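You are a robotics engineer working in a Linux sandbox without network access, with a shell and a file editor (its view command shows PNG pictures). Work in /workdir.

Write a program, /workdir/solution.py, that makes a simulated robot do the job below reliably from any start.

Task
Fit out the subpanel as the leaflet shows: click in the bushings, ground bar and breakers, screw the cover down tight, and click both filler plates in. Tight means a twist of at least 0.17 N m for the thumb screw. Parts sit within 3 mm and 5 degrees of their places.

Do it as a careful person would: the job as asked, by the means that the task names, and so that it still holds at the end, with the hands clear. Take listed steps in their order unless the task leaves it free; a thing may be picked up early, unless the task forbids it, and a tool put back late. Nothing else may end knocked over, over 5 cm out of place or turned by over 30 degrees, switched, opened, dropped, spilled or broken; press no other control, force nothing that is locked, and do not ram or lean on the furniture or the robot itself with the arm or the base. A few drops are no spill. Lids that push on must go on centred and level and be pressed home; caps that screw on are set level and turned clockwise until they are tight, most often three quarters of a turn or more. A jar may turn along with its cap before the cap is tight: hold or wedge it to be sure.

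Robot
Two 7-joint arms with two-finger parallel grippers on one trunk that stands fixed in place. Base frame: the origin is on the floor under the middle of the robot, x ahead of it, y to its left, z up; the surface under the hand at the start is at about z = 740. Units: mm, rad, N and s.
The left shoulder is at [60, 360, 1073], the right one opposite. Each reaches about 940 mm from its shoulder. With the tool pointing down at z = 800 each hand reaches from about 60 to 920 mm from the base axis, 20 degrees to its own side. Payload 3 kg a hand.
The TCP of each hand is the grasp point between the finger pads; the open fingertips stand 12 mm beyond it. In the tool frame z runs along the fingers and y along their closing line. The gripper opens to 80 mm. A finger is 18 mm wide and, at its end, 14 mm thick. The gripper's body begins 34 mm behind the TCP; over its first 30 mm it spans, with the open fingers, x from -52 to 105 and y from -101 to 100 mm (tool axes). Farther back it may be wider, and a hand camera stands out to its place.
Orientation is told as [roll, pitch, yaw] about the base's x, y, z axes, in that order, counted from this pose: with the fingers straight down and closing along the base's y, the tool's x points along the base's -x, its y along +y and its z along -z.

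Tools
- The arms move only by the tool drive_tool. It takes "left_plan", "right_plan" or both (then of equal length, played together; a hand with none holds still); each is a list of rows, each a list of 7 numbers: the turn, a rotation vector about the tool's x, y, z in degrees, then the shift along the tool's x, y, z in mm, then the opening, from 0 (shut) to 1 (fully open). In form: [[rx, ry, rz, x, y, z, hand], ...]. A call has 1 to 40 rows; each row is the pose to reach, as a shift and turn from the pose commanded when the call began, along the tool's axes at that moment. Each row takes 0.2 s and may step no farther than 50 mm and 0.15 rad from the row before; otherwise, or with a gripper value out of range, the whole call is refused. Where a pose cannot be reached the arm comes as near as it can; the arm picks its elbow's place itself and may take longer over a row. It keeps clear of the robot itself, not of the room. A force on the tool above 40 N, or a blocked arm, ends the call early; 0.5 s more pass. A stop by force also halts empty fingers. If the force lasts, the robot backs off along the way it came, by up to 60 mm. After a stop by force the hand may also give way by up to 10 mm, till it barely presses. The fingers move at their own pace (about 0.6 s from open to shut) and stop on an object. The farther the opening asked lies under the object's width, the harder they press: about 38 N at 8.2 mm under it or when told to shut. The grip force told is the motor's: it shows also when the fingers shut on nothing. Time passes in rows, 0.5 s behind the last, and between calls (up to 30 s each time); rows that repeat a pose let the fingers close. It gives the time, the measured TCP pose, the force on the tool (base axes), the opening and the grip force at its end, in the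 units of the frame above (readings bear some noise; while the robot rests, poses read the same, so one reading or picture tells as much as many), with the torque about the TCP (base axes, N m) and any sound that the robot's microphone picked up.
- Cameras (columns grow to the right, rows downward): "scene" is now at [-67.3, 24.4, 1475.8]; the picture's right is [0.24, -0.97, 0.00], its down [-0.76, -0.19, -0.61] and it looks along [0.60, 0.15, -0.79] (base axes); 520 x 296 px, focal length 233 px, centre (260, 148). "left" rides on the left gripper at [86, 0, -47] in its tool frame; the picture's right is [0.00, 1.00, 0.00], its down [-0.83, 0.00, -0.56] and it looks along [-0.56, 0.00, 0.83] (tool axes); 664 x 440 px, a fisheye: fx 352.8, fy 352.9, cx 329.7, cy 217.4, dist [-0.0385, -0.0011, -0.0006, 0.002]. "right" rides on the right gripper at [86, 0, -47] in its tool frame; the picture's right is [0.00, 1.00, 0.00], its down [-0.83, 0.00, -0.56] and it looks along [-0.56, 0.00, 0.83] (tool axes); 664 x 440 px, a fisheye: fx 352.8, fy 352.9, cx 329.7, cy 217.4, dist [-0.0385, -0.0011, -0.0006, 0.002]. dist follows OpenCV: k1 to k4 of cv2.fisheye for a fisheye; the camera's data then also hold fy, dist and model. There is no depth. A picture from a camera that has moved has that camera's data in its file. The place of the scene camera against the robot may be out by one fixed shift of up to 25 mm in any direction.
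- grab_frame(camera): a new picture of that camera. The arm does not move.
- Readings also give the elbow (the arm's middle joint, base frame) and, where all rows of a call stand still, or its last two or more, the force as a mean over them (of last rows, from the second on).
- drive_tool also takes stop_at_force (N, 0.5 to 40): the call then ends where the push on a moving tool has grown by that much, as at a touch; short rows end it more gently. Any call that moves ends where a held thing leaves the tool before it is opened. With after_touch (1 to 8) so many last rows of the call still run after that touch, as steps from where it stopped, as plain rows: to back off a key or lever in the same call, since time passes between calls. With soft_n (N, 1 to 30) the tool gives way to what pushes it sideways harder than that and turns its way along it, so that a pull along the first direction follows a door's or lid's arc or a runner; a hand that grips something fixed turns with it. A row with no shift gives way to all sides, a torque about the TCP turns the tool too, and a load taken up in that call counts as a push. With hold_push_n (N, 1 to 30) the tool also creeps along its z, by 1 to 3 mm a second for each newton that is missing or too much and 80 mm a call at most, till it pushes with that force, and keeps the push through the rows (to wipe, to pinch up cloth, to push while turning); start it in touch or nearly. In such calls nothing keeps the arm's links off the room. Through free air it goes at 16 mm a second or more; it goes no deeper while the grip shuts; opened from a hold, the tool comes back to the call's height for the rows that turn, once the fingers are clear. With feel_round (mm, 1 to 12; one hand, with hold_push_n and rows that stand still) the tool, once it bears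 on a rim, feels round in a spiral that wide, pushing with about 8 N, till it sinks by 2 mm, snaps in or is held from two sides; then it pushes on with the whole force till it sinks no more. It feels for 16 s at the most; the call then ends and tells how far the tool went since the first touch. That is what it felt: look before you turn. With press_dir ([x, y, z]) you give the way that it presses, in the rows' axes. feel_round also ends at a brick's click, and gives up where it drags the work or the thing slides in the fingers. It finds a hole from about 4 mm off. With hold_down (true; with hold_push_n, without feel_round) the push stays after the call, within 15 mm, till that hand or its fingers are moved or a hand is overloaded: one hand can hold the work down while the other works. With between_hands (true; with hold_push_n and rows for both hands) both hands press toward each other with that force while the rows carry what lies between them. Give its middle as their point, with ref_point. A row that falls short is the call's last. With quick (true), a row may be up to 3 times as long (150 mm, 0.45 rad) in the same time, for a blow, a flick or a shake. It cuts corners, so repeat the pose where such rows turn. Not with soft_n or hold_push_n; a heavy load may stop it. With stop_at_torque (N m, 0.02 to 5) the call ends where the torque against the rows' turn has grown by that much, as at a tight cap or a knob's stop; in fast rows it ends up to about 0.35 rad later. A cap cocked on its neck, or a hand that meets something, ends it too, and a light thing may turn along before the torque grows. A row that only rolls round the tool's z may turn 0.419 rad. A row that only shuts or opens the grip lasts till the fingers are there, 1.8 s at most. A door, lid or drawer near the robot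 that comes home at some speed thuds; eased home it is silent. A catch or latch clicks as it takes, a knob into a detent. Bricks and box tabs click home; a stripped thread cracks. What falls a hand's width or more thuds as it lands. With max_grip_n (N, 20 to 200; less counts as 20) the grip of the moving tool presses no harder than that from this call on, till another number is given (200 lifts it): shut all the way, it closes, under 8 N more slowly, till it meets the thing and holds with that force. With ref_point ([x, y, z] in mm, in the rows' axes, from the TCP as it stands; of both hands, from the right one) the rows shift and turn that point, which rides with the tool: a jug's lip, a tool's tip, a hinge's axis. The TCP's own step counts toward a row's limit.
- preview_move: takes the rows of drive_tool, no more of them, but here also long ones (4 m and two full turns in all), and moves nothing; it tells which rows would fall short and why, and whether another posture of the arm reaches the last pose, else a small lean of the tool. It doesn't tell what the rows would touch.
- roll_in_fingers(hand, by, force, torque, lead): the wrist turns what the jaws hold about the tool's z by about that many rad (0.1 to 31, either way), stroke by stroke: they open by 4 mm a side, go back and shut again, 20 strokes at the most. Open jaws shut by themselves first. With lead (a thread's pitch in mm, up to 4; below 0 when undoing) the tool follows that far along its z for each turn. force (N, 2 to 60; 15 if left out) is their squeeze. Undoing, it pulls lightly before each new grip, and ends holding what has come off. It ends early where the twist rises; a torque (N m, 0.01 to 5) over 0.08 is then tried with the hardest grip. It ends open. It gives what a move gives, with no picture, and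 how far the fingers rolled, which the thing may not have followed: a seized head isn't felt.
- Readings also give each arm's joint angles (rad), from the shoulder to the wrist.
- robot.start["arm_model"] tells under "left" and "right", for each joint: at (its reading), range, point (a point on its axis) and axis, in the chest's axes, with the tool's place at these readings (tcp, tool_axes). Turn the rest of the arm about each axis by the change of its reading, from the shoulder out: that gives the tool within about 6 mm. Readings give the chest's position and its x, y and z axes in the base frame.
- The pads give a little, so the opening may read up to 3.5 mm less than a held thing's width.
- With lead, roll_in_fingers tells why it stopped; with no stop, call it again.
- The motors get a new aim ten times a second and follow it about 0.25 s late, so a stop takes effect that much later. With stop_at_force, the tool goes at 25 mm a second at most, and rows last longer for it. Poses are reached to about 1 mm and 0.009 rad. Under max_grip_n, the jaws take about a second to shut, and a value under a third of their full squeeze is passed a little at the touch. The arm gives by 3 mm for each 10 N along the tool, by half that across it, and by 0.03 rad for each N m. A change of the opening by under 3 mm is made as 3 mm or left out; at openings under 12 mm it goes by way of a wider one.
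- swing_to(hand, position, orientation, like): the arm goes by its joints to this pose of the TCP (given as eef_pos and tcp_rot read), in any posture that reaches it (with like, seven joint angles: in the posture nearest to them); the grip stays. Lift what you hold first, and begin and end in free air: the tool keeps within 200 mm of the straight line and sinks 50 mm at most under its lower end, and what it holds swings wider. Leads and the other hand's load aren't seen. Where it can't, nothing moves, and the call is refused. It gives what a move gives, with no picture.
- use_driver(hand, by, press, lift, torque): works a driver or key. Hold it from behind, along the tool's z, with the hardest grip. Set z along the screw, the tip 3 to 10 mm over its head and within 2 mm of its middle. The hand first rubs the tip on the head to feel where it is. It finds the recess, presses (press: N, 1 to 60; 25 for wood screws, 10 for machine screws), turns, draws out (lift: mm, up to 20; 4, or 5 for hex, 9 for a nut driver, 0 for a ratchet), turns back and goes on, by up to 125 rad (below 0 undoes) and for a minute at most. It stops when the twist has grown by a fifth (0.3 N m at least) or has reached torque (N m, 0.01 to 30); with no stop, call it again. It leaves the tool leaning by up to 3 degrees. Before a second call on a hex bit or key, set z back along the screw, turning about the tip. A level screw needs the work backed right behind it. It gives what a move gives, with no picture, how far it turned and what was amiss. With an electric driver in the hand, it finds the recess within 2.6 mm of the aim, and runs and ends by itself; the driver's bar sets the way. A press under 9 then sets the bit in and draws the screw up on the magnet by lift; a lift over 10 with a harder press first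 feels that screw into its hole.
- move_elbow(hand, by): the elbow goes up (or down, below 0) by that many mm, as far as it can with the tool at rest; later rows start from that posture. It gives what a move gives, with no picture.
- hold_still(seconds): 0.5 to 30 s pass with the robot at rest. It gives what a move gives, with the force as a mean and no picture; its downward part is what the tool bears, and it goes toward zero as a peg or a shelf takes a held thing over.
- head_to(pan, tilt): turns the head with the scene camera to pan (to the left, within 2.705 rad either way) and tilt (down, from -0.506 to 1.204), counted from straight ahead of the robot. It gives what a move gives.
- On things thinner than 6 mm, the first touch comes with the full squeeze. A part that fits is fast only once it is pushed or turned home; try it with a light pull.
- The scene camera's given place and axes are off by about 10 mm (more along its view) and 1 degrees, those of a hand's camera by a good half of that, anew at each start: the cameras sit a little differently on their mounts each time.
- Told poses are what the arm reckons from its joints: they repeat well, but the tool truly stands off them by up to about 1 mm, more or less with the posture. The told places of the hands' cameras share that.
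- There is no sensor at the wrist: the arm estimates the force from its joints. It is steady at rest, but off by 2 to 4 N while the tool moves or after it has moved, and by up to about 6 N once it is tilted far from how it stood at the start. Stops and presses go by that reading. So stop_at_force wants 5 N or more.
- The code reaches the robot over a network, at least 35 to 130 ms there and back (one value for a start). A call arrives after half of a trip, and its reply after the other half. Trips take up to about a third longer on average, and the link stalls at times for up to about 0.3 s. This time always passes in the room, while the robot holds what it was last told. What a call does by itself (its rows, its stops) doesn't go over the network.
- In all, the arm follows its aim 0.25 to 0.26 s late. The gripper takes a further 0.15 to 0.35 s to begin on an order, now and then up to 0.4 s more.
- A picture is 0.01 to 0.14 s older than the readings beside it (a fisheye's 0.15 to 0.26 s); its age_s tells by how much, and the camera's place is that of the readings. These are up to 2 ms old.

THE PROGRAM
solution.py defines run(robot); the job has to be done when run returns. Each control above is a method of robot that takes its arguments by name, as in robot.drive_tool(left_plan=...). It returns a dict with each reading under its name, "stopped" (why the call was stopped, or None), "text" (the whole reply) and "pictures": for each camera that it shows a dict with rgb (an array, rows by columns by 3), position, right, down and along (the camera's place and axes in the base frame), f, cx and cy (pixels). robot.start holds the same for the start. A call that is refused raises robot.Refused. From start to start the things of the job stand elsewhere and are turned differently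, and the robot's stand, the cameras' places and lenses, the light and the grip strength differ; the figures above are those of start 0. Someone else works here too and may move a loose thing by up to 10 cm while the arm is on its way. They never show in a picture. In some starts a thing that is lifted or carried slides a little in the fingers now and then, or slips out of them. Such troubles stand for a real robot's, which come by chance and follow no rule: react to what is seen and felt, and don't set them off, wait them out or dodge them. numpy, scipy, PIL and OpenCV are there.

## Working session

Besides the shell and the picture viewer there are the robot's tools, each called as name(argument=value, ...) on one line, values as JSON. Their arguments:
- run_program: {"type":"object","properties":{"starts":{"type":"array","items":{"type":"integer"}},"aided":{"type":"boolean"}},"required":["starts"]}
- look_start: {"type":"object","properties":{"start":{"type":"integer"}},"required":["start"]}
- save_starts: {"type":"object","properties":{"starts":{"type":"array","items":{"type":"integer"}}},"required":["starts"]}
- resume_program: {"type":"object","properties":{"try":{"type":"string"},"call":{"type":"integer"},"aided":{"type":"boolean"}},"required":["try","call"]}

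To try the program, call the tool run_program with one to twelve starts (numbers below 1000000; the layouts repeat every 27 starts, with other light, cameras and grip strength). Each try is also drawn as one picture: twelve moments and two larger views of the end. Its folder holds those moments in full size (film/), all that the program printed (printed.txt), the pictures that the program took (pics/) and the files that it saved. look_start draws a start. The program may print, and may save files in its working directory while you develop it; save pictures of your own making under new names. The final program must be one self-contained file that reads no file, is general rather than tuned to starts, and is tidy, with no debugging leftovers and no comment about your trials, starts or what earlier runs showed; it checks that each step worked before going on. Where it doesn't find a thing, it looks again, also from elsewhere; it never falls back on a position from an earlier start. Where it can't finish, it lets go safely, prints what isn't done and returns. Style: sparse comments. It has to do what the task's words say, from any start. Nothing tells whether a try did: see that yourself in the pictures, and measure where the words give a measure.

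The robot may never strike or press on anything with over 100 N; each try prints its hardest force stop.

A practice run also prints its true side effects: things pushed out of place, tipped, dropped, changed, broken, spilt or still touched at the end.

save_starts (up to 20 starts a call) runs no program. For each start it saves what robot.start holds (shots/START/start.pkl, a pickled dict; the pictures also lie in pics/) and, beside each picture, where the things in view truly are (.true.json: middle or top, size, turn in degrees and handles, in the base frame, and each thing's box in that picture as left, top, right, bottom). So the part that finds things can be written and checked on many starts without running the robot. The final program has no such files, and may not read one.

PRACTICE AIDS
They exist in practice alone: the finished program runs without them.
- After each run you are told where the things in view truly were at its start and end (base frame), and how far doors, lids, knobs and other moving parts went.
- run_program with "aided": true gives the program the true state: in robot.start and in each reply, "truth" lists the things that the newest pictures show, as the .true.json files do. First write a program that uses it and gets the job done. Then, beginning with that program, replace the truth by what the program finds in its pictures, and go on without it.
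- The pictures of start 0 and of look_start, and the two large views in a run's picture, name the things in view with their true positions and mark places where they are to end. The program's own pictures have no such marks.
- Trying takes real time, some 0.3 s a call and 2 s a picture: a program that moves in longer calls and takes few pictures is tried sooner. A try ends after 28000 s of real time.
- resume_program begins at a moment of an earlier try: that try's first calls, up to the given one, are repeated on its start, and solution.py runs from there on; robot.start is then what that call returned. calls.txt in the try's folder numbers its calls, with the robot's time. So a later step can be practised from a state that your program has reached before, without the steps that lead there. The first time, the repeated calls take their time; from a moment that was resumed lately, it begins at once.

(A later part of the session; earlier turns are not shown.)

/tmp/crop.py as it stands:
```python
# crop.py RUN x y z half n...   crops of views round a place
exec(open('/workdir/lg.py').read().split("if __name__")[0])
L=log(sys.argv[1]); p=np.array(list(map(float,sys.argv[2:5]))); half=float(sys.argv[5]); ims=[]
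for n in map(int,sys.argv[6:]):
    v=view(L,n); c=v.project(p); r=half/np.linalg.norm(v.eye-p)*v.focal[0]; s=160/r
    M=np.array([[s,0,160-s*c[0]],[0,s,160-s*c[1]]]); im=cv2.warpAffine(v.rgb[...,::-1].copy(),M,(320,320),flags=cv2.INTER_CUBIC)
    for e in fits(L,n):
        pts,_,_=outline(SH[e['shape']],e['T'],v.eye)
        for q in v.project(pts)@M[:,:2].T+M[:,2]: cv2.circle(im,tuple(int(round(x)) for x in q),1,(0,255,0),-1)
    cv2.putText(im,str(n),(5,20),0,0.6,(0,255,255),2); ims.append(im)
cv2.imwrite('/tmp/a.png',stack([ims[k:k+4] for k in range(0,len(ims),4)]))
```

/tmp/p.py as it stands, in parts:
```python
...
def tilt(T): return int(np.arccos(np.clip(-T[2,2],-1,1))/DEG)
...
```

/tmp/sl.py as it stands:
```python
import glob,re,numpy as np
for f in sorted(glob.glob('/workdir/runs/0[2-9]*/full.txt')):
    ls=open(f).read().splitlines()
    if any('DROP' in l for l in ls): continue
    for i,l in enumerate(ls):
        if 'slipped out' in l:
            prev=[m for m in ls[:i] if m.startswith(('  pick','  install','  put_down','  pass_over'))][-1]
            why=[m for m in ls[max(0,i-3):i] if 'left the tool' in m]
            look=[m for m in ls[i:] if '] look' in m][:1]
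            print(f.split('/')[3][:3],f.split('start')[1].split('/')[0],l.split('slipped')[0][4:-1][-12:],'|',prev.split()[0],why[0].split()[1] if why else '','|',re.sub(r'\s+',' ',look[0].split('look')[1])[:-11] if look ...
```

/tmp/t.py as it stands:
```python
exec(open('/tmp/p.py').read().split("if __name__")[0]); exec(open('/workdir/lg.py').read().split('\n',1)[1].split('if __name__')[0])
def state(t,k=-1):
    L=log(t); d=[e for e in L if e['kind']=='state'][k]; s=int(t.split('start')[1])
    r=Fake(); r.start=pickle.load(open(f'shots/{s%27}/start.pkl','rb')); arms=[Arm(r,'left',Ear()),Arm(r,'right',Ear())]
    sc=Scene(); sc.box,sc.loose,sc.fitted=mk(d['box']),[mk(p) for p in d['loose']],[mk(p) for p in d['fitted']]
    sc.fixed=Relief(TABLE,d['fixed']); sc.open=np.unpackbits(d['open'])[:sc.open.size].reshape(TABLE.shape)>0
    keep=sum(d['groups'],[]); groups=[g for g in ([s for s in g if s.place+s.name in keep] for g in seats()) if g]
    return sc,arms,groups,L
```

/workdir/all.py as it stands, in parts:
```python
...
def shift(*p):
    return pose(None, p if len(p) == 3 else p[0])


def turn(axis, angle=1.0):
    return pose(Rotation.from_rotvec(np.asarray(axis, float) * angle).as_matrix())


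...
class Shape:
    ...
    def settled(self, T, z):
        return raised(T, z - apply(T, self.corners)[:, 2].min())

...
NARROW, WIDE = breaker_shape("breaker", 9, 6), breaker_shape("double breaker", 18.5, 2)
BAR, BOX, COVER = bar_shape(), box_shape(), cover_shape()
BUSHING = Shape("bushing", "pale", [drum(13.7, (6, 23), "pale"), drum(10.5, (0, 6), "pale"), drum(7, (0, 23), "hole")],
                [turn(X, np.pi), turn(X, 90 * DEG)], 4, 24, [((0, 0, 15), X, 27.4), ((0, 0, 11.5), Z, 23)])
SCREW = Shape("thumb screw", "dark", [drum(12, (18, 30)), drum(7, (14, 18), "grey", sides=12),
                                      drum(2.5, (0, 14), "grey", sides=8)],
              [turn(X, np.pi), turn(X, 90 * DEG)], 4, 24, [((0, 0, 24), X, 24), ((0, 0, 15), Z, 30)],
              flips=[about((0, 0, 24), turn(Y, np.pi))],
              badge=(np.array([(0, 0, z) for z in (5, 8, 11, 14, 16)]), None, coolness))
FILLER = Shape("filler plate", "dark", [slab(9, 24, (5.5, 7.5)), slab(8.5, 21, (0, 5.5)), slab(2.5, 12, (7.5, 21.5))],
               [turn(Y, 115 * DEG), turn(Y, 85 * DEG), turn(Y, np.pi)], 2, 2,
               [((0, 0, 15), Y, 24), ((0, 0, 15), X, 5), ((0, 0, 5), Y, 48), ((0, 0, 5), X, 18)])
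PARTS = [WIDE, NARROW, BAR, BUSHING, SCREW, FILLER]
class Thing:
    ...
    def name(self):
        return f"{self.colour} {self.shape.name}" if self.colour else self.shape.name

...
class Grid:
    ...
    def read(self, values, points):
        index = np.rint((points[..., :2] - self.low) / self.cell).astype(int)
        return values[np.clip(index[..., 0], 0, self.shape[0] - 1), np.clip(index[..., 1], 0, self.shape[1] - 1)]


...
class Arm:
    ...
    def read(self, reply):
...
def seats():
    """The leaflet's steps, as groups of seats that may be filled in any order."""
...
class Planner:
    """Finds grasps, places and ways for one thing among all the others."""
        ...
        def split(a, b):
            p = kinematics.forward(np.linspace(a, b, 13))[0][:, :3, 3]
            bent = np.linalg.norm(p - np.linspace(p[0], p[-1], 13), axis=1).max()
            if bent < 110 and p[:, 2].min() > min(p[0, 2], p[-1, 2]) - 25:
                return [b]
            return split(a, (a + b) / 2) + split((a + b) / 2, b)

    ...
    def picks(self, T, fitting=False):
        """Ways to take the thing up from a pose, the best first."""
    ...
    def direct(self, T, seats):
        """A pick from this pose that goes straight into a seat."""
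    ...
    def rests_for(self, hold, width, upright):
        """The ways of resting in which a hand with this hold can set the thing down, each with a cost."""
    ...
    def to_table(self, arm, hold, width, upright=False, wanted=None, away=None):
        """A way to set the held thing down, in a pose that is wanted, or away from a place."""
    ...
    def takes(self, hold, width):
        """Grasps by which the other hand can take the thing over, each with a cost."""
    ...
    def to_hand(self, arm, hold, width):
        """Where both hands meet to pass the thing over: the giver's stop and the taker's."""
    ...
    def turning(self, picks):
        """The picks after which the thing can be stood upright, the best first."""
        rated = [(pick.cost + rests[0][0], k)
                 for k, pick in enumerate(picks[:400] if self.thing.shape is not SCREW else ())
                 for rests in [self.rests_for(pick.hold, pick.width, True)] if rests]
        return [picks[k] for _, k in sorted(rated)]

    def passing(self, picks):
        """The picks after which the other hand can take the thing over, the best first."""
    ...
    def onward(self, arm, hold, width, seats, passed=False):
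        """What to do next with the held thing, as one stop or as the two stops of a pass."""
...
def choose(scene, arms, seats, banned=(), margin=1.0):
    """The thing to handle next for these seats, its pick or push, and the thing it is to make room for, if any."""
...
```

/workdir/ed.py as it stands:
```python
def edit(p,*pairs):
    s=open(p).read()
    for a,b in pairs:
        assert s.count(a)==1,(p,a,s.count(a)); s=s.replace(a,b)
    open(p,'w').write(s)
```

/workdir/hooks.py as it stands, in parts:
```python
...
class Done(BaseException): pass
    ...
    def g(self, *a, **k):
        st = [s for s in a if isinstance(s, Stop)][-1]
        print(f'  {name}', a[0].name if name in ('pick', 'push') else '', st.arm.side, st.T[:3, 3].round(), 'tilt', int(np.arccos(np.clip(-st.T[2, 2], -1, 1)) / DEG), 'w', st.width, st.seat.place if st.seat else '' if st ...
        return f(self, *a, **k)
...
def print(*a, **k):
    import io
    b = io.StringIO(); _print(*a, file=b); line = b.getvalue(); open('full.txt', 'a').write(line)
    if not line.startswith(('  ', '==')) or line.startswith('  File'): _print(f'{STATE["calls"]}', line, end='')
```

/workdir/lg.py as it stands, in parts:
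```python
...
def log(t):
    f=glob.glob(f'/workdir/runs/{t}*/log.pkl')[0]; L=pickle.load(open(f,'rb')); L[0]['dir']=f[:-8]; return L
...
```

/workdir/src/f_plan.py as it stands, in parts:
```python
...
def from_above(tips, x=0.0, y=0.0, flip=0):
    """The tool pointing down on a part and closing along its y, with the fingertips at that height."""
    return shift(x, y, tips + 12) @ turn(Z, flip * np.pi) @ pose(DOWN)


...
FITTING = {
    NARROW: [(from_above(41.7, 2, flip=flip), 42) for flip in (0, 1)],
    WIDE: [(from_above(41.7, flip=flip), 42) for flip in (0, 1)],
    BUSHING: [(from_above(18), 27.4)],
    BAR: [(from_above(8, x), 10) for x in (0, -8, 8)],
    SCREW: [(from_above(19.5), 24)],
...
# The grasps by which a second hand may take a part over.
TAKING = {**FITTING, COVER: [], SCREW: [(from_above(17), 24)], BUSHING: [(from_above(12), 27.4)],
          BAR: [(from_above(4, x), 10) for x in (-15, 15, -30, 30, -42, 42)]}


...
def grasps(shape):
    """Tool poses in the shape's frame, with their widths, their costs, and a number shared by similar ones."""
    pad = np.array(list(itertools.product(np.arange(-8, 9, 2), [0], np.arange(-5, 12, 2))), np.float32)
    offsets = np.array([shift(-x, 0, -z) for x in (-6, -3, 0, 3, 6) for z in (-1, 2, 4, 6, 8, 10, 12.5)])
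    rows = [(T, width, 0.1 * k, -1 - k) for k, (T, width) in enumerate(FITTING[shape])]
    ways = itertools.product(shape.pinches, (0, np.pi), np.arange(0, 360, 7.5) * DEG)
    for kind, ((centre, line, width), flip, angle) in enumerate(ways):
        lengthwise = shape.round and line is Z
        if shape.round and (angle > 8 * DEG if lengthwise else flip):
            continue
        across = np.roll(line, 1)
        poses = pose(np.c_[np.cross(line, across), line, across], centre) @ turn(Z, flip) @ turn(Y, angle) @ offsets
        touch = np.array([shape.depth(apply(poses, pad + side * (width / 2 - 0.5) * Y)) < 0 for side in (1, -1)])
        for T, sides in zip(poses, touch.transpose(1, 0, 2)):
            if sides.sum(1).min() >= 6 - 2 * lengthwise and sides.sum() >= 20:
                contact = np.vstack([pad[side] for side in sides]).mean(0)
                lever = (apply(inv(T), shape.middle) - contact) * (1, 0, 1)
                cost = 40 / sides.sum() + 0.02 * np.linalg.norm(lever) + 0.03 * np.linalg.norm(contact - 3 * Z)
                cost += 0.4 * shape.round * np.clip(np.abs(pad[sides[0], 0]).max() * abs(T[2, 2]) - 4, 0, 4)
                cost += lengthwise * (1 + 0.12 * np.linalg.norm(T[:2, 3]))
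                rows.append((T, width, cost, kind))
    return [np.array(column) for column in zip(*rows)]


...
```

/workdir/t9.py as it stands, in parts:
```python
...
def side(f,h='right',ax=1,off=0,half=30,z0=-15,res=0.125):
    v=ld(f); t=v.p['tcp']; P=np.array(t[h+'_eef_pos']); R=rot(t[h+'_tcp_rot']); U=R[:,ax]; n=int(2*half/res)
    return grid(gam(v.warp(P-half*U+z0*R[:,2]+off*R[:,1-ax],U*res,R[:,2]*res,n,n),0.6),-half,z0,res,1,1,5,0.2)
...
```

```bash
cd /workdir && cat src/a_core.py | sed -n 1,95p; sed -n '/def to_seat/,/def takes/p' src/f_plan.py
```

```text
"""Fits out a subpanel: bushings, ground bar, breakers, cover, thumb screws and filler plates."""
import collections
import copy
import dataclasses
import functools
import itertools

import cv2
import numpy as np
from scipy import ndimage
from scipy.optimize import least_squares
from scipy.spatial import ConvexHull, KDTree
from scipy.spatial.transform import Rotation

X, Y, Z = np.eye(3)
DOWN = np.diag([-1.0, 1.0, -1.0])
DEG = np.pi / 180
TABLE_Z = 740.0


class Trouble(Exception):
    """A step went wrong in a way that a new look and a new plan may mend."""


# ---------------------------------------------------------------- poses

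def unit(v):
    v = np.asarray(v, float)
    return v / (np.linalg.norm(v, axis=-1, keepdims=True) + 1e-12)


def pose(R=None, p=(0, 0, 0)):
    T = np.eye(4)
    if R is not None:
        T[:3, :3] = R
    T[:3, 3] = p
    return T


def shift(*p):
    return pose(None, p if len(p) == 3 else p[0])


def turn(axis, angle=1.0):
    return pose(Rotation.from_rotvec(np.asarray(axis, float) * angle).as_matrix())


def twist(v):
    return pose(Rotation.from_rotvec(v[:3]).as_matrix(), v[3:])


def about(point, T):
    return shift(point) @ T @ shift(-np.asarray(point))


def inv(T):
    return np.linalg.inv(T)


def apply(T, points):
    return np.asarray(points, float) @ np.swapaxes(T[..., :3, :3], -1, -2) + (
        T[..., None, :3, 3] if T.ndim > 2 else T[:3, 3])


def rotvec(T):
    return Rotation.from_matrix(T[..., :3, :3]).as_rotvec()


def apart(A, B):
    """Distance and angle between two poses."""
    return np.linalg.norm(A[:3, 3] - B[:3, 3]), np.linalg.norm(rotvec(inv(A) @ B))


def raised(T, height):
    return shift(0, 0, height) @ T


def flat(points):
    """Points in a plane as complex numbers."""
    return points[..., 0] + 1j * points[..., 1]


# ---------------------------------------------------------------- arm kinematics

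class Kinematics:
    def __init__(self, model, chest):
        self.at = np.array(model["at"])
        self.low, self.high = np.array(model["range"]).T
        self.points = apply(chest, model["point"])
        self.axes = unit(np.array(model["axis"]) @ chest[:3, :3].T)
        self.tool = chest @ pose(Rotation.from_matrix(np.array(model["tool_axes"]).T).as_matrix(), model["tcp"])
        self.cross = np.cross(np.eye(3), self.axes[:, None])
        self.sense = np.sign(self.axes[0, 2])

    def forward(self, q):
    def to_seat(self, arm, hold, width, seats):
        """The best way to bring the held thing into one of the seats, if its hold allows that."""
        shape = self.thing.shape
        if shape is not SCREW:
            spin = shape.alike if shape.round else [np.eye(4)]
            errors = [inv(T) @ S @ inv(hold) for T, w in FITTING[shape] for S in spin if abs(w - width) < 1]
            if not any(np.linalg.norm(rotvec(E)) < 0.09 and np.all(np.abs(E[:3, 3]) < (4, 3, 2.2)) for E in errors):
                return None
        options = [(seat, self.scene.box.T @ seat.home @ T @ inv(hold)) for seat in seats for T in seat.ways]
        poses = np.array([T for _, T in options])
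        postures, cost = self.reach(arm, poses)
        cost += np.array([0.02 * k for seat in seats for k in range(len(seat.ways))]) * (shape is not SCREW)
        if shape is SCREW:
            cost += self.crowding(poses, width + PLAY) + 2 * awkwardness(poses)
        k = cost.argmin()
        if np.isfinite(cost[k]):
            return Stop(arm, poses[k], raised(poses[k], HOVER), postures[k], cost[k], hold, width, width + PLAY,
                        options[k][0])

    def direct(self, T, seats):
        """A pick from this pose that goes straight into a seat."""
        best, known = None, {}
        for pick in self.picks(T, fitting=True):
            key = (pick.arm, pick.hold.round(1).tobytes())
            if best and pick.cost > best.cost or key not in known and len(known) > 30:
                break
            if key not in known:
                known[key] = self.to_seat(pick.arm, pick.hold, pick.width, seats)
            if known[key] and (not best or pick.cost + known[key].cost < best.cost):
                best = dataclasses.replace(pick, cost=pick.cost + known[key].cost)
        return best

    def rests_for(self, hold, width, upright):
        """The ways of resting in which a hand with this hold can set the thing down, each with a cost."""
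        shape, found = self.thing.shape, []
        for k, rest in enumerate(shape.rests[:1] if upright else shape.rests):
            for T in rest @ (shape.alike if shape.symmetry > 1 and abs(rest[2, 2]) < 0.9 else shape.alike[:1]):
                T = shape.settled(T, 0)
                tool = T @ inv(hold)
                if abs(tool[2, 1]) < 0.2 and tool[2, 2] < -0.1:
                    body, tips = (apply(tool, points)[:, 2].min()
                                  for points in (HAND_CORNERS, finger_points(round(width))))
                    if body > 4 and tips > -0.5:
                        unsteady = k == 0 and shape is SCREW or k > 2
                        found.append((awkwardness(tool) + 4 / body + (k > 0) + 3 * unsteady,
                                      raised(T, max(0, 2 - tips))))
        return sorted(found, key=lambda rest: rest[0])

    def room(self):
        """How far each place on the table is from anything."""
        taken = (self.reliefs[0].on(TABLE).heights > 0) | ~self.scene.open
        taken[:35] = True
        return ndimage.distance_transform_edt(~taken) * TABLE.cell

    def spots(self):
        """Free places on the table, with a cost that favours room and nearness to both arms."""
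        places = Grid((250, -560), (700, 620), 30).points(TABLE_Z).reshape(-1, 3)
        room = TABLE.read(self.room, places) - self.thing.shape.radius
        cost = (np.linalg.norm(places[:, :2] - (390, self.scene.box.T[1, 3] / 2), axis=1) / 250
                + np.clip(70 - room, 0, 70) / 30)
        return places[room > 12], cost[room > 12]

    def to_table(self, arm, hold, width, upright=False, wanted=None, away=None):
        """A way to set the held thing down, in a pose that is wanted, or away from a place."""
        places, costs = self.spots
        if away is not None:
            distance = np.linalg.norm(places[:, :2] - away[:2], axis=1)
            costs = 0.5 * costs + 10 * (distance < 190) + (np.abs(places[:, 1] - self.scene.box.T[1, 3] / 2) < 150)
        yaws = np.array([turn(Z, a * DEG) for a in range(0, 360, 15)])
        for _, rest in self.rests_for(hold, width, upright)[:2]:
            k, j = np.divmod(np.arange(len(places) * len(yaws)), len(yaws))
            poses = (yaws @ rest @ inv(hold))[j]
            poses[:, :3, 3] += places[k]
            cost, tries = costs[k] + RANDOM.random(len(k)) * 0.4, 0
            for some in in_chunks(np.argsort(cost), 250, 3000):
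                total = cost[some] + self.crowding(raised(poses[some], 0.8), width + PLAY + 6) * 2
                some, total = some[np.isfinite(total)], total[np.isfinite(total)]
                postures, strain = self.reach(arm, poses[some])
                for n in np.argsort(total + strain)[:min(np.isfinite(strain).sum(), 6)]:
                    T, tries = poses[some[n]], tries + 1
                    if not wanted or wanted(T @ hold):
                        return Stop(arm, T, raised(T, HOVER), postures[n], total[n] + strain[n],
                                    hold, width, width + PLAY + 3)
                if tries > 15:
                    break

    def nearest_place(self, arm):
        """A way to set the held thing down as it hangs, as near as there is room."""
        load = apply(arm.hold, self.thing.shape.skin)
        lowest = min(apply(arm.T, points)[:, 2].min() - spare
                     for points, spare in ((load, 0), (finger_points(round(arm.gap)), 2.5), (HAND_CORNERS, 6)))
        ways = Grid((-400, -500), (400, 500), 20).points(TABLE_Z - lowest).reshape(-1, 3)
        closed, opening = Relief(TABLE, 99 * grow(~self.scene.open, 10)), min(arm.gap + PLAY + 6, 80)
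        room = TABLE.read(self.room, ways + apply(arm.T, load).mean(0)) - self.thing.shape.radius
        for some in in_chunks(np.argsort(np.linalg.norm(ways, axis=1) + 3 * np.clip(25 - room, 0, 60)), 60, len(ways)):
            poses = np.array([shift(way) @ arm.T for way in ways[some]])
            under = apply(poses, load) * (1, 1, 0) + TABLE_Z * Z
            poses = poses[(self.reliefs[2].clearance(under) > -1) & (closed.clearance(under) > -1)
                          & (under[..., 0].min(1) > 230)]
            poses = poses[np.isfinite(self.crowding(poses, opening))]
            for T, q, cost in zip(poses, *self.reach(arm, poses)):
                if np.isfinite(cost):
                    beneath = np.linalg.norm((T - arm.T)[:2, 3]) < 1
                    return Stop(arm, T, arm.T if beneath else raised(T, HOVER), q, cost, arm.hold, arm.width, opening)

    def above(self, poses, rolling=False):
        """The best arm and way of bringing a tool to one of these poses, or None."""
        stops = [Stop(arm, T, raised(T, HOVER), q, cost + 0.3 * np.abs(q - arm.q).sum() + rolling * abs(q[6] + 0.8))
                 for arm in self.arms for T, q, cost in zip(poses, *self.reach(arm, poses)) if np.isfinite(cost)]
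        return min(stops, key=lambda stop: stop.cost, default=None)

    def takes(self, hold, width):
```

```bash
cd /workdir && python /tmp/sl.py | grep -n "install" | cut -c1-130 | tail -70; python /tmp/sl.py | wc -l; cat exps/drops.py; cat /tmp/s2.py; cat /tmp/o.py; grep -l DROP runs/*/full.txt
```

```text
1:028 90 bushing | install swing_to |  [] [ 471.2 -420.2 894.3]
2:028 90 bushing | install swing_to |  [] [ 805.5 -150.1 926.5]
3:028 93 bushing | install swing_to |  [] [ 736.1 -232.3 905.8]
5:029 90 llow breaker | install drive_tool |  [] [ 470.7 -269.1 920.3]
8:029 93 bushing | install swing_to |  [] [ 736.3 -230.5 906.6]
10:029 93 uble breaker | install swing_to |  ['orange double breaker', 'yellow breaker'] [406.3 85.7 973.5]
11:031 104 bushing | install swing_to |  [] [383.3 107.4 899.9]
14:031 104 red breaker | install swing_to |  [] [352.4 -34. 960.9]
16:031 104 llow breaker | install swing_to |  ['yellow breaker'] [361.8 90. 922.3]
18:031 106 bushing | install swing_to |  [] [ 444.2 -241. 896.5]
19:031 106 uble breaker | install swing_to |  ['orange double breaker'] [309.8 229.4 951.7]
20:031 107 red breaker | install swing_to |  [] [452.4 130.2 966.2]
21:031 107 llow breaker | install swing_to |  [] [490.1 195.3 949.7]
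22:031 107 filler plate | install swing_to |  [] [ 446. -167.3 926.9]
30:035 117 bushing | install swing_to |  [] [ 722.5 -394.3 910.3]
34:035 117 blue breaker | install swing_to |  [] [ 429.3 -387. 934.5]
37:036 117 uble breaker | install swing_to |  [] [411.3 -43.8 938.7]
44:039 125 blue breaker | install swing_to |  [] [355.4 102.4 924.3]
45:039 125 blue breaker | install swing_to |  [] [413.3 104.9 923.1]
46:039 130 uble breaker | install swing_to |  [] [399.2 95.5 939.9]
51:040 134 blue breaker | install swing_to |  ['blue breaker'] [ 609.6 -150.1 962.4]
52:040 135 ground bar | install swing_to |  [] [440.1 218. 904.4]
56:041 136 thumb screw | install swing_to |  [] [718.6 37.9 946.9]
57:041 139 ground bar | install drive_tool |  [] [517.4 30.8 850.5]
64:045 149 bushing | install drive_tool |  [] [567.3 188.4 890.5]
73:045 151 bushing | install drive_tool |  [] [ 601.6 -450.6 897.6]
80:046 155 thumb screw | install drive_tool |  [] [ 700.8 -274.3 898.2]
86:046 157 llow breaker | install drive_tool |  [] [358.7 11. 924.4]
89:046 157 thumb screw | install drive_tool |  [] [ 497.7 -187.4 900.3]
90:046 157 filler plate | install drive_tool |  [] [ 660.4 -394.3 897. ]
92:046 157 filler plate | install drive_tool |  [] [438.1 167.7 914.8]
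94:046 160 bushing | install drive_tool |  ['bushing'] [660.3 39.7 789.2]
94

PLANS = {
    'pale': dict(skip=(), drops={'bushing': ['box', 'box', 'pile'], 'ground bar': ['box']}, until='double breaker'),
    'pile': dict(skip=('bushing', 'ground bar'), drops={'double breaker': ['pile', 'cover'], 'breaker': ['pile', 'wall', 'pile']}, until='cover', most=5),
    'inbox': dict(skip=('bushing', 'ground bar'), drops={'breaker': ['seat', 'box']}, until='cover', most=4),
    'top': dict(skip=('bushing', 'ground bar', 'breaker', 'double breaker'), drops={'thumb screw': ['top', 'top'], 'filler plate': ['top']}, until=None, most=2),
}
def main(job):
    global UNTIL
    key = round(job.robot.start['left_eef_pos'][0], 1); name = WHICH[min(WHICH, key=lambda k: abs(k - key))]; plan = PLANS[name]; print('plan', name, key)
    job.groups = [g[:plan.get('most', 4)] for g in job.groups if g[0].shape.name not in plan['skip']]; UNTIL = plan['until']
    if plan['until'] == 'cover': job.groups = job.groups[:plan['most']] + [g for g in job.groups if g[0].shape is COVER]
    rnd = np.random.default_rng(int(key * 10)); install = Job.install
    def dropping(self, stop):
        arm, thing = stop.arm, stop.arm.thing; todo = plan['drops'].get(thing.shape.name)
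        if not todo or STATE.get('dropped') is stop.seat.shape and rnd.random() < 0.5: STATE['dropped'] = None; return install(self, stop)
        kind = todo.pop(0); STATE['dropped'] = stop.seat.shape; box = self.scene.box.T; here = apply(stop.T @ arm.hold, thing.shape.middle)
        if kind == 'seat': p = here + (0, 0, 70)
        elif kind == 'box': p = apply(box, (rnd.uniform(-60, 120), rnd.uniform(-70, 50), 150))
        elif kind == 'top': p = apply(box, (rnd.uniform(-110, 110), rnd.uniform(50, 70), 130))
        elif kind == 'wall': p = apply(box, (rnd.uniform(-60, 60), -106, 140))
        elif kind == 'cover': p = apply([t for t in self.scene.loose if t.shape is COVER][0].T, (rnd.uniform(-60, 60), 55, 110))
        else: p = min((t for t in self.scene.loose if t.shape in (NARROW, WIDE)), key=lambda t: np.linalg.norm(t.middle - (450, 0, 750))).middle + (*rnd.normal(0, 14, 2), 100)
        for spin in (0, 1, -1, 2, -2, 3):
            T = shift(p - here) @ about(here, turn(Z, spin + rnd.normal(0, 0.3) * (kind != 'seat'))) @ stop.T
            q, ok = arm.kinematics.solve(T)
            if ok[0]: break
        else: return install(self, stop)
        self.travel(arm, T, q[0]); print('DROP', kind, thing.name, p.round()); arm.thing = None; arm.set_fingers(stop.width + 15); arm.set_fingers(0); arm.thing = thing
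        raise Lost(arm)
    Job.install = dropping
    job.run()
exec(open('/tmp/t.py').read())
def case(run,call,a,b,p,drop):
    L=log(run); ks=[k for k,e in enumerate([e for e in L if e['kind']=='state']) if e['calls']<call]
    sc,arms,groups,L=state(run,ks[-1])
    if drop is not None: sc.loose.remove(min(sc.loose,key=lambda t:np.linalg.norm(t.middle[:2]-drop)))
    before=list(sc.loose); vs=[view(L,n) for n in range(a,b+1)]; sc.find_parts(vs,np.array(p,float))
    print(run,sc.lacking(),[(t.name,t.T[:3,2].round(2),t.middle.round(1),round(t.share,2)) for t in sc.loose if t not in before])
    return sc,vs
if __name__=='__main__':
  case('039_start127',900,63,67,(723,174,813),(615,-143))
  sys.exit()
  _fit=fit
  def fit(shape,T,taken,freedom=PLANAR,reaches=(6,3,1.5)):
    r=_fit(shape,T,taken,freedom,reaches)
    if freedom is FREE: print('  fit',shape.name,T[:3,2].round(2),r[0][:3,2].round(2),apply(r[0],shape.middle).round(1),round(r[1],2),np.round(agreement(shape,r[0],taken),2),np.round(badge_score(shape,r[0],taken),2) if shape.badge else '')
    return r
  case('039_start127',900,63,67,(723,174,813),(615,-143))
  case('030_start19',185,34,38,(695,7,880),(796,-245))
  case('030_start19',400,61,65,(695,57,880),(370,8))
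exec(open('/workdir/dev.py').read())
def ortho(v,T,xr,yr,sc=5,step=10):
    xs=np.arange(*xr,1/sc); ys=np.arange(*yr,1/sc)[::-1]
    P=np.dstack([*np.meshgrid(xs,ys),np.zeros((len(ys),len(xs)))])
    im=np.ascontiguousarray(sample((255*(v.rgb/255.)**0.7).astype(np.uint8),v.project(apply(T,P)))[...,::-1])
    for x in range(int(np.ceil(xr[0]/step))*step,xr[1],step):
        u=int((x-xr[0])*sc); cv2.line(im,(u,0),(u,7),(0,255,255),1); cv2.line(im,(u,im.shape[0]-7),(u,im.shape[0]),(0,255,255),1); cv2.putText(im,str(x),(u+1,17),0,0.3,(0,255,255))
        for y in range(int(np.ceil(yr[0]/step))*step,yr[1],step): cv2.circle(im,(u,int((yr[1]-y)*sc)-1),1,(255,255,0),-1)
    for y in range(int(np.ceil(yr[0]/step))*step,yr[1],step): cv2.putText(im,str(y),(0,int((yr[1]-y)*sc)+2),0,0.3,(0,255,255))
    return im
def stack(rows):
    rows=[np.hstack([np.pad(i,((0,max(j.shape[0] for j in r)-i.shape[0]),(0,4),(0,0))) for i in r]) for r in rows]
    w=max(r.shape[1] for r in rows); return np.vstack([np.pad(r,((0,4),(0,w-r.shape[1]),(0,0))) for r in rows])
SH={s.name:s for s in PARTS+[BOX,COVER]}
def dets(s): return [Thing(SH[n],T,c) for n,c,T in pickle.load(open(f'/tmp/det{s}.pkl','rb'))]
def views(s):
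    vs,tr=loaded(glob.glob(f'runs/01[6-9]_start{s}/survey.pkl')[0]); return vs['left']+vs['right']
runs/030_start12/full.txt
runs/030_start19/full.txt
runs/030_start2/full.txt
runs/030_start9/full.txt
```

```bash
cd /workdir && export OMP_NUM_THREADS=1 && cat > /tmp/a1.py <<'E'
exec(open('/tmp/t.py').read())
run='046_start157'
L=log(run); S=[e for e in L if e['kind']=='state']
k=[i for i,e in enumerate(S) if e['calls']==1807][0]
sc,arms,groups,L=state(run,k)
t=sc.loose[0]; print([ (x.name,x.T.round(2)) for x in sc.loose])
pl=Planner(sc,arms,t); picks=pl.picks(t.T); print(len(picks))
import collections
print(collections.Counter((p.arm.side,p.width,tilt(p.T)//10*10) for p in picks))
tu=pl.turning(picks); print('turning',[(p.arm.side,p.width,tilt(p.T),round(p.cost,2)) for p in tu[:8]],len(tu))
for p in tu[:4]:
    print(p.hold.round(2),pl.rests_for(p.hold,p.width,True)[0], pl.to_table(p.arm,p.hold,p.width,True), pl.to_table(p.arm,p.hold,p.width,True,lambda T: pl.direct(T,groups[0])))
pa=pl.passing(picks); print('passing',[(p.arm.side,p.width,tilt(p.T),round(p.cost,2)) for p in pa[:8]],len(pa))
for p in pa[:3]: print(bool(pl.to_hand(p.arm,p.hold,p.width)))
for r in FILLER.rests: print(r.round(2))
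E
python /tmp/a1.py; python /tmp/crop.py 046_start157 371 39 747 40 188 189 190 191
```

```text
[('filler plate', array([[  0.3 ,  -0.71,  -0.64, 376.89],
       [ -0.3 ,  -0.71,   0.64,  33.11],
       [ -0.91,   0.  ,  -0.42, 751.35],
       [  0.  ,   0.  ,   0.  ,   1.  ]]))]
8
Counter({('left', np.int64(48), 10): 4, ('right', np.int64(48), 10): 4})
turning [] 0
passing [] 0
[[1. 0. 0. 0.]
 [0. 1. 0. 0.]
 [0. 0. 1. 0.]
 [0. 0. 0. 1.]]
[[-0.42  0.    0.91 -9.74]
 [ 0.    1.    0.    0.  ]
 [-0.91  0.   -0.42 11.35]
 [ 0.    0.    0.    1.  ]]
[[  0.09   0.     1.   -10.71]
 [  0.     1.     0.     0.  ]
 [ -1.     0.     0.09   8.49]
 [  0.     0.     0.     1.  ]]
[[-1.   0.   0.  -0. ]
 [ 0.   1.   0.   0. ]
 [-0.   0.  -1.  21.5]
 [ 0.   0.   0.   1. ]]
```

View /tmp/a.png

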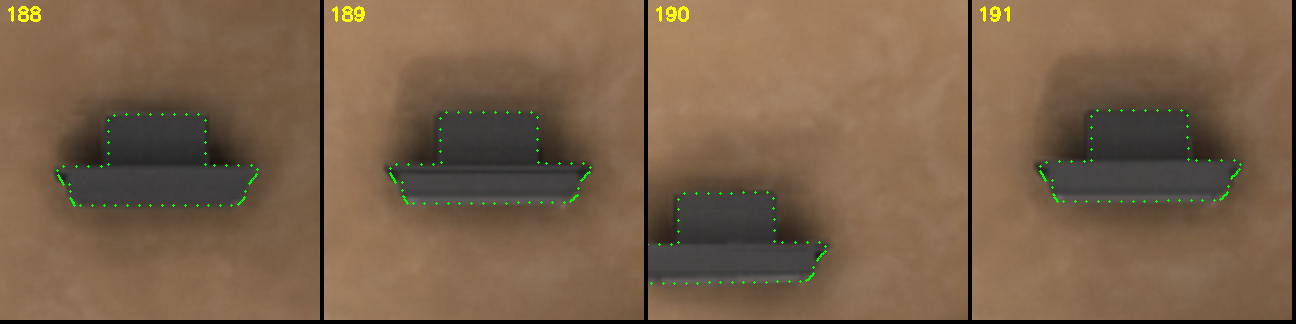

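```bash
cd /workdir && sed -n 30,60p /tmp/p.py; cat dev.py | head -20; sed -n '/def takes/,/def to_hand/p' src/f_plan.py | head -5
```

```text
            if t.shape.symmetry==2: e=min(e,apart(p.T@hold@t.shape.alike[1],t.T)[1])
            if e>0.01: txt+=f'(skew{int(e/DEG)})'
            st=pl.to_table(arm,hold,w,away=goal.middle) if goal else pl.onward(arm,hold,w,group)
            if isinstance(st,tuple):
                k=st[1]; txt+='>pass'; st=pl.onward(k.arm,k.hold,k.width,group,True)
            if not st: log.append(txt+'**NOWHERE**'); continue
            t.T=st.T@st.hold
            if st.seat:
                sc.loose.remove(t); sc.fitted.append(t); group.remove(st.seat)
                if tilt(p.T)>46 or 'pass' in txt: log.append(txt+f'>in{tilt(st.T)}')
            else:
                t.T=t.shape.settled(t.T,740); (goal or t.shape not in (NARROW,WIDE) or 'pass' in txt) and log.append(txt+f'>{"AWAY" if goal else restno(t)}:{tilt(st.T)}')
    print(s,int(time.time()-t0),'s',n,'picks',' '.join(log),flush=True)
if __name__=='__main__':
    for s in map(int,sys.argv[1:]): simulate(s)
import glob,pickle,time,sys
exec(compile(''.join(open(f).read() for f in sorted(glob.glob('/workdir/src/*.py'))),'all.py','exec'))
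open('/workdir/all.py','w').write(''.join(open(f).read() for f in sorted(glob.glob('/workdir/src/*.py'))))
np.set_printoptions(precision=2,suppress=True,linewidth=160)
def toolpose(r,h): return pose(Rotation.from_euler('xyz',r[h+'_tcp_rot']).as_matrix()@DOWN,r[h+'_eef_pos'])
def survey(f):
    o=pickle.load(open(f,'rb')); vs={'left':[],'right':[]}; tr={}
    for e in o:
        h=e['hand']; vs[h].append(View(e['pic'],toolpose(e['r'],h),e['r'][h+'_finger_gap'],np.zeros(6)))
        for t in e['truth'] or []: tr[tuple(t['centre'])]=t
    for h in vs:
        d=np.mean([v.told[:3,3]-(v.tool@CAMERA)[:3,3] for v in vs[h]],0)
        gains=white_balance(vs[h])
        for v in vs[h]: v.told[:3,3]-=d; v.mount(np.zeros(6)); v.balance(gains)
    import json,re
    lay=int(re.search(r'start(\d+)',f).group(1))%27
    for g in glob.glob(f'/workdir/shots/{lay}/pics/*.true.json'):
        for t in json.load(open(g))['things']: tr.setdefault(tuple(t['centre']),t)
    return vs,list(tr.values())
import os
    def takes(self, hold, width):
        """Grasps by which the other hand can take the thing over, each with a cost."""
        shape, giver, found = self.thing.shape, inv(hold), []
        for (T, w), S in itertools.product(TAKING[shape], shape.alike[::max(1, shape.symmetry // 12)]):
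            if (S @ T)[:3, 2] @ giver[:3, 2] > 0.35:
```

```bash
cd /workdir && export OMP_NUM_THREADS=1 && cat > /tmp/rests.py <<'E'
exec(open('/tmp/t.py').read())
def restof(t):
    ups=[(r@t.shape.alike)[:,2,:3]@t.T[2,:3] for r in t.shape.rests]; return int(np.argmax([u.max() for u in ups]))
def chain(sc,arms,t,group,most=7):
    out=[]
    for n in range(most):
        res=choose(sc,arms,group) or choose(sc,arms,group,margin=0.4)
        if not res: return out+['**STUCK**']
        u,p,goal=res
        if p.end is not None: return out+['push']
        pl=Planner(sc,arms,u); txt=f'{restof(u)}{p.arm.side[0]}{tilt(p.T)}w{p.width:g}'
        st=pl.to_table(p.arm,p.hold,p.width,away=goal.middle) if goal else pl.onward(p.arm,p.hold,p.width,group)
        if isinstance(st,tuple):
            k=st[1]; txt+=f'>pass{k.width:g}'; st=pl.onward(k.arm,k.hold,k.width,group,True)
        if not st: return out+[txt+'**NOWHERE**']
        if st.seat: return out+[txt+'>in']
        u.T=u.shape.settled(st.T@st.hold,740); out.append(txt)
    return out+['**LOOP**']
if __name__=='__main__':
    sc,arms,_,L=state('046_start157',-1); G=seats(); rng=np.random.default_rng(int(sys.argv[2]) if len(sys.argv)>2 else 0)
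    fitted=list(sc.fitted)
    for shape in PARTS:
        if not any(a in shape.name for a in sys.argv[1].split(',')): continue
        group=[g for g in G if g[0].shape is shape][-1]
        sc.fitted=fitted if shape in (SCREW,FILLER) else []
        if shape is SCREW: sc.fitted=[f for f in fitted if f.shape is not SCREW]
        for k,rest in enumerate(shape.rests):
            for place in ((380,0),(500,-300),(780,-150),(400,450)):
                t=Thing(shape,shift(*place,740)@turn(Z,rng.uniform(0,7))@rest,group[0].name.split()[0] if shape in (NARROW,WIDE) else None); sc.loose=[t]; t0=time.time()
                print(shape.name,k,place,' '.join(chain(sc,arms,t,group)),f'{time.time()-t0:.0f}s',flush=True)
E
(python /tmp/rests.py filler,screw,bushing,bar > /tmp/r1.txt 2>&1 &) ; timeout 560 python /tmp/rests.py breaker > /tmp/r2.txt 2>&1; sleep 5; cat /tmp/r1.txt /tmp/r2.txt
```

```text
ground bar 0 (380, 0) 0l0w10>in 9s
ground bar 0 (500, -300) 0r0w10>in 0s
ground bar 0 (780, -150) 0r0w10>in 0s
ground bar 0 (400, 450) 0l0w10>in 0s
ground bar 1 (380, 0) 1l0w16>pass10 0r0w10>in 3s
ground bar 1 (500, -300) 1r7w16>pass10 0r0w10>in 3s
ground bar 1 (780, -150) 1r7w16>pass10 0l0w10>in 2s
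ground bar 1 (400, 450) 1l14w16>pass10 0r0w10>in 3s
ground bar 2 (380, 0) 2r7w10>pass10 0l0w10>in 4s
ground bar 2 (500, -300) 2r7w10>pass10 0r0w10>in 4s
ground bar 2 (780, -150) 2r0w10>pass10 0l0w10>in 3s
ground bar 2 (400, 450) 2l22w10>pass10 0r0w10>in 4s
bushing 0 (380, 0) 0l0w27.4>in 1s
bushing 0 (500, -300) 0r0w27.4>in 0s
bushing 0 (780, -150) 0r0w27.4>in 0s
bushing 0 (400, 450) 0l0w27.4>in 0s
bushing 1 (380, 0) 1r7w27.4>pass27.4 0r0w27.4>in 3s
bushing 1 (500, -300) 1r7w27.4>pass27.4 0r0w27.4>in 2s
bushing 1 (780, -150) 1r7w27.4>pass27.4 0r0w27.4>in 2s
bushing 1 (400, 450) 1l15w27.4>pass27.4 0r0w27.4>in 3s
bushing 2 (380, 0) 2r45w27.4>pass27.4 0r0w27.4>in 3s
bushing 2 (500, -300) 2l30w27.4>pass27.4 0r0w27.4>in 3s
bushing 2 (780, -150) 2r0w27.4 2l30w27.4>pass27.4 0r0w27.4>in 8s
double breaker 0 (380, 0) 0l0w42>in 3s
double breaker 0 (500, -300) 0r0w42>in 0s
double breaker 0 (780, -150) 0r0w42 0l0w42>in 1s
double breaker 0 (400, 450) 0l0w42>in 0s
double breaker 1 (380, 0) 1l0w42 1l52w42 0l0w42>in 3s
double breaker 1 (500, -300) 1r52w42 0l0w42>in 1s
double breaker 1 (780, -150) 1r0w41 1l52w42 0l0w42>in 2s
double breaker 1 (400, 450) 1l52w42 0l0w42>in 1s
double breaker 2 (380, 0) 2l0w41 2r52w42 0r0w42>in 2s
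double breaker 2 (500, -300) 2l52w42 0r0w42>in 1s
double breaker 2 (780, -150) 2r7w42 2l52w42 0l0w42>in 2s
double breaker 2 (400, 450) 2l22w42 0l0w42>in 1s
double breaker 3 (380, 0) 3l59w37 0l0w42>in 2s
double breaker 3 (500, -300) 3r37w37 0l0w42>in 2s
double breaker 3 (780, -150) 3r37w37 0l0w42>in 1s
double breaker 3 (400, 450) 3l59w37 0l0w42>in 2s
double breaker 4 (380, 0) 4l37w37 0l0w42>in 2s
double breaker 4 (500, -300) 4r37w37 0l0w42>in 2s
double breaker 4 (780, -150) 4r37w37 0l0w42>in 1s
double breaker 4 (400, 450) 4l59w37 0l0w42>in 2s
breaker 0 (380, 0) 0l0w42>in 3s
breaker 0 (500, -300) 0l0w42>in 0s
breaker 0 (780, -150) 0r0w42>in 0s
breaker 0 (400, 450) 0l0w42>in 0s
breaker 1 (380, 0) 1r14w42 0l0w42>in 1s
breaker 1 (500, -300) 1l14w42 0r0w42>in 1s
breaker 1 (780, -150) 1r0w41 1r14w42 0l0w42>in 2s
breaker 1 (400, 450) 1l30w42 0r0w42>in 1s
breaker 2 (380, 0) 2l14w42 0l0w42>in 1s
breaker 2 (500, -300) 2l30w42 0l0w42>in 1s
breaker 2 (780, -150) 2r0w41 2l14w42 0l0w42>in 2s
breaker 2 (400, 450) 2l29w42 0r0w42>in 1s
breaker 3 (380, 0) 3l59w18 0l0w42>in 2s
breaker 3 (500, -300) 3r29w18 0l0w42>in 2s
breaker 3 (780, -150) 3r52w18 0l0w42>in 1s
breaker 3 (400, 450) 3l37w18 0l0w42>in 2s
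breaker 4 (380, 0) 4r37w18 0l0w42>in 1s
breaker 4 (500, -300) 4r59w18 0l0w42>in 2s
breaker 4 (780, -150) 4r59w18 0l0w42>in 1s
breaker 4 (400, 450) 4r45w18 0l0w42>in 1s
```

```bash
sleep 100; tail -n +24 /tmp/r1.txt
```

```text
bushing 2 (400, 450) 2l30w27.4>pass27.4 0r0w27.4>in 3s
thumb screw 0 (380, 0) 0l0w24>in 2s
thumb screw 0 (500, -300) 0r0w24>in 2s
thumb screw 0 (780, -150) 0r0w24>in 1s
thumb screw 0 (400, 450) 0l0w24>in 3s
thumb screw 1 (380, 0) 1l0w24>pass24>in 4s
thumb screw 1 (500, -300) 1r7w24>pass24>in 4s
thumb screw 1 (780, -150) 1r7w24>pass24>in 3s
thumb screw 1 (400, 450) 1l22w24>pass24>in 4s
thumb screw 2 (380, 0) 2r22w24>pass24>in 6s
thumb screw 2 (500, -300) 2l37w24>in 4s
thumb screw 2 (780, -150) push 6s
thumb screw 2 (400, 450) 2l45w24>in 3s
filler plate 0 (380, 0) 0l0w24>in 1s
filler plate 0 (500, -300) 0r0w24>in 0s
filler plate 0 (780, -150) 0r0w24>in 0s
filler plate 0 (400, 450) 0l0w24>in 0s
filler plate 1 (380, 0) push 13s
```

```bash
cd /workdir && export OMP_NUM_THREADS=1 && tail -n +41 /tmp/r1.txt; pkill -f rests.py; python - <<'E'
from ed import edit
edit('src/f_plan.py',
("""TAKING = {**FITTING, COVER: [], SCREW: [(from_above(17), 24)], BUSHING: [(from_above(12), 27.4)],
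""","""TAKING = {**FITTING, COVER: [], SCREW: [(from_above(17), 24)], BUSHING: [(from_above(12), 27.4)],
          FILLER: [*FITTING[FILLER], (from_above(10.5, flip=0.5), 5)],
"""),
("""            if sides.sum(1).min() >= 6 - 2 * lengthwise and sides.sum() >= 20:""",
"""            if sides.sum(1).min() >= 6 - 2 * lengthwise and sides.sum() >= (12 if on_a_rim else 20):"""),
("""        lengthwise = shape.round and line is Z
""","""        lengthwise, on_a_rim = shape.round and line is Z, shape is FILLER and width > 40
"""))
E
timeout 560 python /tmp/rests.py filler
```

```text
filler plate 1 (380, 0) push 13s
filler plate 1 (500, -300) 1r19w48 1l19w48 1l19w48 1l19w48 1l19w48 1l19w48 1l19w48 **LOOP** 59s
filler plate 1 (780, -150) push 8s
filler plate 0 (380, 0) 0l7w5 0r0w24>in 2s
filler plate 0 (500, -300) 0r0w24>in 0s
filler plate 0 (780, -150) 0r0w24>in 0s
filler plate 0 (400, 450) 0l0w24>in 0s
filler plate 1 (380, 0) 1r19w48>pass5 0r0w24>in 2s
filler plate 1 (500, -300) 1l19w48>pass5 0r0w24>in 2s
filler plate 1 (780, -150) push 8s
filler plate 1 (400, 450) 1l19w48>pass5 0r0w24>in 2s
filler plate 2 (380, 0) 2l2w24 2l2w24 2l49w48>pass5 0r0w24>in 23s
filler plate 2 (500, -300) 2r2w24 2r49w48>pass5 0l0w24>in 8s
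filler plate 2 (780, -150) 2r2w48 2r49w48>pass5 0l0w24>in 10s
filler plate 2 (400, 450) 2l27w48>pass5 0r0w24>in 2s
filler plate 3 (380, 0) 3l7w48>pass5 0r0w24>in 2s
filler plate 3 (500, -300) 3r7w48>pass5 0r0w24>in 2s
filler plate 3 (780, -150) 3r7w18 3l7w48>pass5 0r0w24>in 3s
filler plate 3 (400, 450) 3l45w48>pass5 0r0w24>in 2s
```

```bash
cd /workdir && export OMP_NUM_THREADS=1 && cat > /tmp/a1.py <<'E'
exec(open('/tmp/rests.py').read().split("if __name__")[0])
sc,arms,_,L=state('046_start157',-1); group=seats()[-1]
import collections
for k in (1,2,3):
  for yaw in (0.3,2,4,5.2):
    t=Thing(FILLER,shift(380,0,740)@turn(Z,yaw)@FILLER.rests[k]); sc.loose=[t]
    pl=Planner(sc,arms,t); picks=pl.picks(t.T); t0=time.time()
    rows=[(i,p.arm.side[0],int(p.width),int(tilt(p.T)),round(float(p.cost),1),len(pl.takes(p.hold,p.width)),len(pl.rests_for(p.hold,p.width,True))) for i,p in enumerate(picks)]
    good=[r for r in rows if r[5] or r[6]]
    print(k,yaw,len(picks),f'{time.time()-t0:.1f}s',collections.Counter(r[2] for r in rows),good[:6],len(good))
    print('   ',[bool(pl.to_hand(p.arm,p.hold,p.width)) for p in pl.passing(picks)[:4]])
E
python /tmp/a1.py
```

```text
1 0.3 62 2.2s Counter({48: 62}) [(0, 'l', 48, 19, 2.7, 2, 0), (1, 'l', 48, 19, 2.7, 2, 0), (2, 'r', 48, 2, 2.7, 2, 0), (3, 'r', 48, 2, 2.7, 2, 0), (4, 'l', 48, 2, 2.8, 2, 0), (5, 'l', 48, 2, 2.8, 2, 0)] 46
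    [True, True, True, True]
1 2 42 0.6s Counter({48: 42}) [(8, 'r', 48, 9, 4.0, 2, 0), (9, 'r', 48, 9, 4.0, 2, 0), (15, 'r', 48, 2, 4.4, 2, 0), (16, 'r', 48, 2, 4.4, 2, 0), (36, 'l', 48, 2, 5.3, 2, 0), (37, 'l', 48, 2, 5.3, 2, 0)] 8
    [True, True, True, True]
1 4 50 1.0s Counter({48: 50}) [(2, 'l', 48, 2, 2.8, 2, 0), (3, 'l', 48, 2, 2.8, 2, 0), (8, 'r', 48, 2, 2.9, 2, 0), (9, 'r', 48, 2, 2.9, 2, 0), (10, 'l', 48, 9, 3.2, 2, 0), (11, 'l', 48, 9, 3.2, 2, 0)] 16
    [True, True, True, True]
1 5.2 50 1.6s Counter({48: 50}) [(0, 'r', 48, 19, 2.5, 2, 0), (1, 'r', 48, 19, 2.5, 2, 0), (6, 'l', 48, 19, 3.1, 2, 0), (7, 'l', 48, 19, 3.1, 2, 0), (8, 'l', 48, 4, 3.3, 2, 0), (9, 'l', 48, 4, 3.3, 2, 0)] 38
    [True, True, True, True]
2 0.3 98 1.0s Counter({48: 66, 24: 32}) [(68, 'l', 48, 49, 3.6, 2, 0), (69, 'l', 48, 49, 3.6, 2, 0), (74, 'r', 48, 49, 3.7, 2, 0), (75, 'r', 48, 49, 3.7, 2, 0), (96, 'r', 48, 27, 4.6, 2, 0), (97, 'r', 48, 27, 4.6, 2, 0)] 6
    []
2 2 78 0.4s Counter({48: 46, 24: 32}) [] 0
    []
2 4 96 0.6s Counter({48: 52, 24: 44}) [] 0
    []
2 5.2 66 0.9s Counter({48: 50, 24: 16}) [(26, 'r', 48, 49, 3.6, 2, 0), (27, 'r', 48, 49, 3.6, 2, 0), (58, 'r', 48, 27, 4.8, 2, 0), (59, 'r', 48, 27, 4.8, 2, 0), (60, 'l', 48, 27, 4.8, 2, 0), (61, 'l', 48, 27, 4.8, 2, 0)] 6
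    [True, True, True, True]
3 0.3 96 3.2s Counter({48: 62, 18: 34}) [(9, 'r', 48, 7, 2.4, 2, 0), (10, 'r', 48, 7, 2.4, 2, 0), (13, 'l', 48, 7, 2.4, 2, 0), (14, 'l', 48, 7, 2.4, 2, 0), (15, 'l', 48, 0, 2.4, 2, 0), (16, 'l', 48, 0, 2.4, 2, 0)] 64
    [True, True, True, True]
3 2 106 2.9s Counter({18: 56, 48: 50}) [(9, 'r', 18, 22, 1.5, 4, 0), (10, 'l', 18, 22, 1.6, 4, 0), (11, 'l', 18, 22, 1.6, 4, 0), (20, 'r', 18, 22, 2.2, 4, 0), (35, 'r', 48, 15, 2.4, 2, 0), (36, 'r', 48, 15, 2.4, 2, 0)] 54
    [True, True, True, True]
3 4 112 2.8s Counter({48: 62, 18: 50}) [(12, 'r', 18, 22, 1.6, 4, 0), (27, 'l', 18, 22, 2.3, 4, 0), (31, 'l', 48, 7, 2.4, 2, 0), (32, 'l', 48, 7, 2.4, 2, 0), (35, 'l', 48, 0, 2.4, 2, 0), (36, 'l', 48, 0, 2.4, 2, 0)] 64
    [True, True, True, True]
3 5.2 114 3.1s Counter({48: 58, 18: 56}) [(7, 'r', 18, 22, 1.5, 4, 0), (9, 'l', 18, 22, 1.6, 4, 0), (10, 'l', 18, 22, 1.6, 4, 0), (23, 'r', 18, 22, 2.3, 4, 0), (37, 'r', 48, 15, 2.4, 2, 0), (38, 'r', 48, 15, 2.4, 2, 0)] 62
    [True, True, True, True]
```

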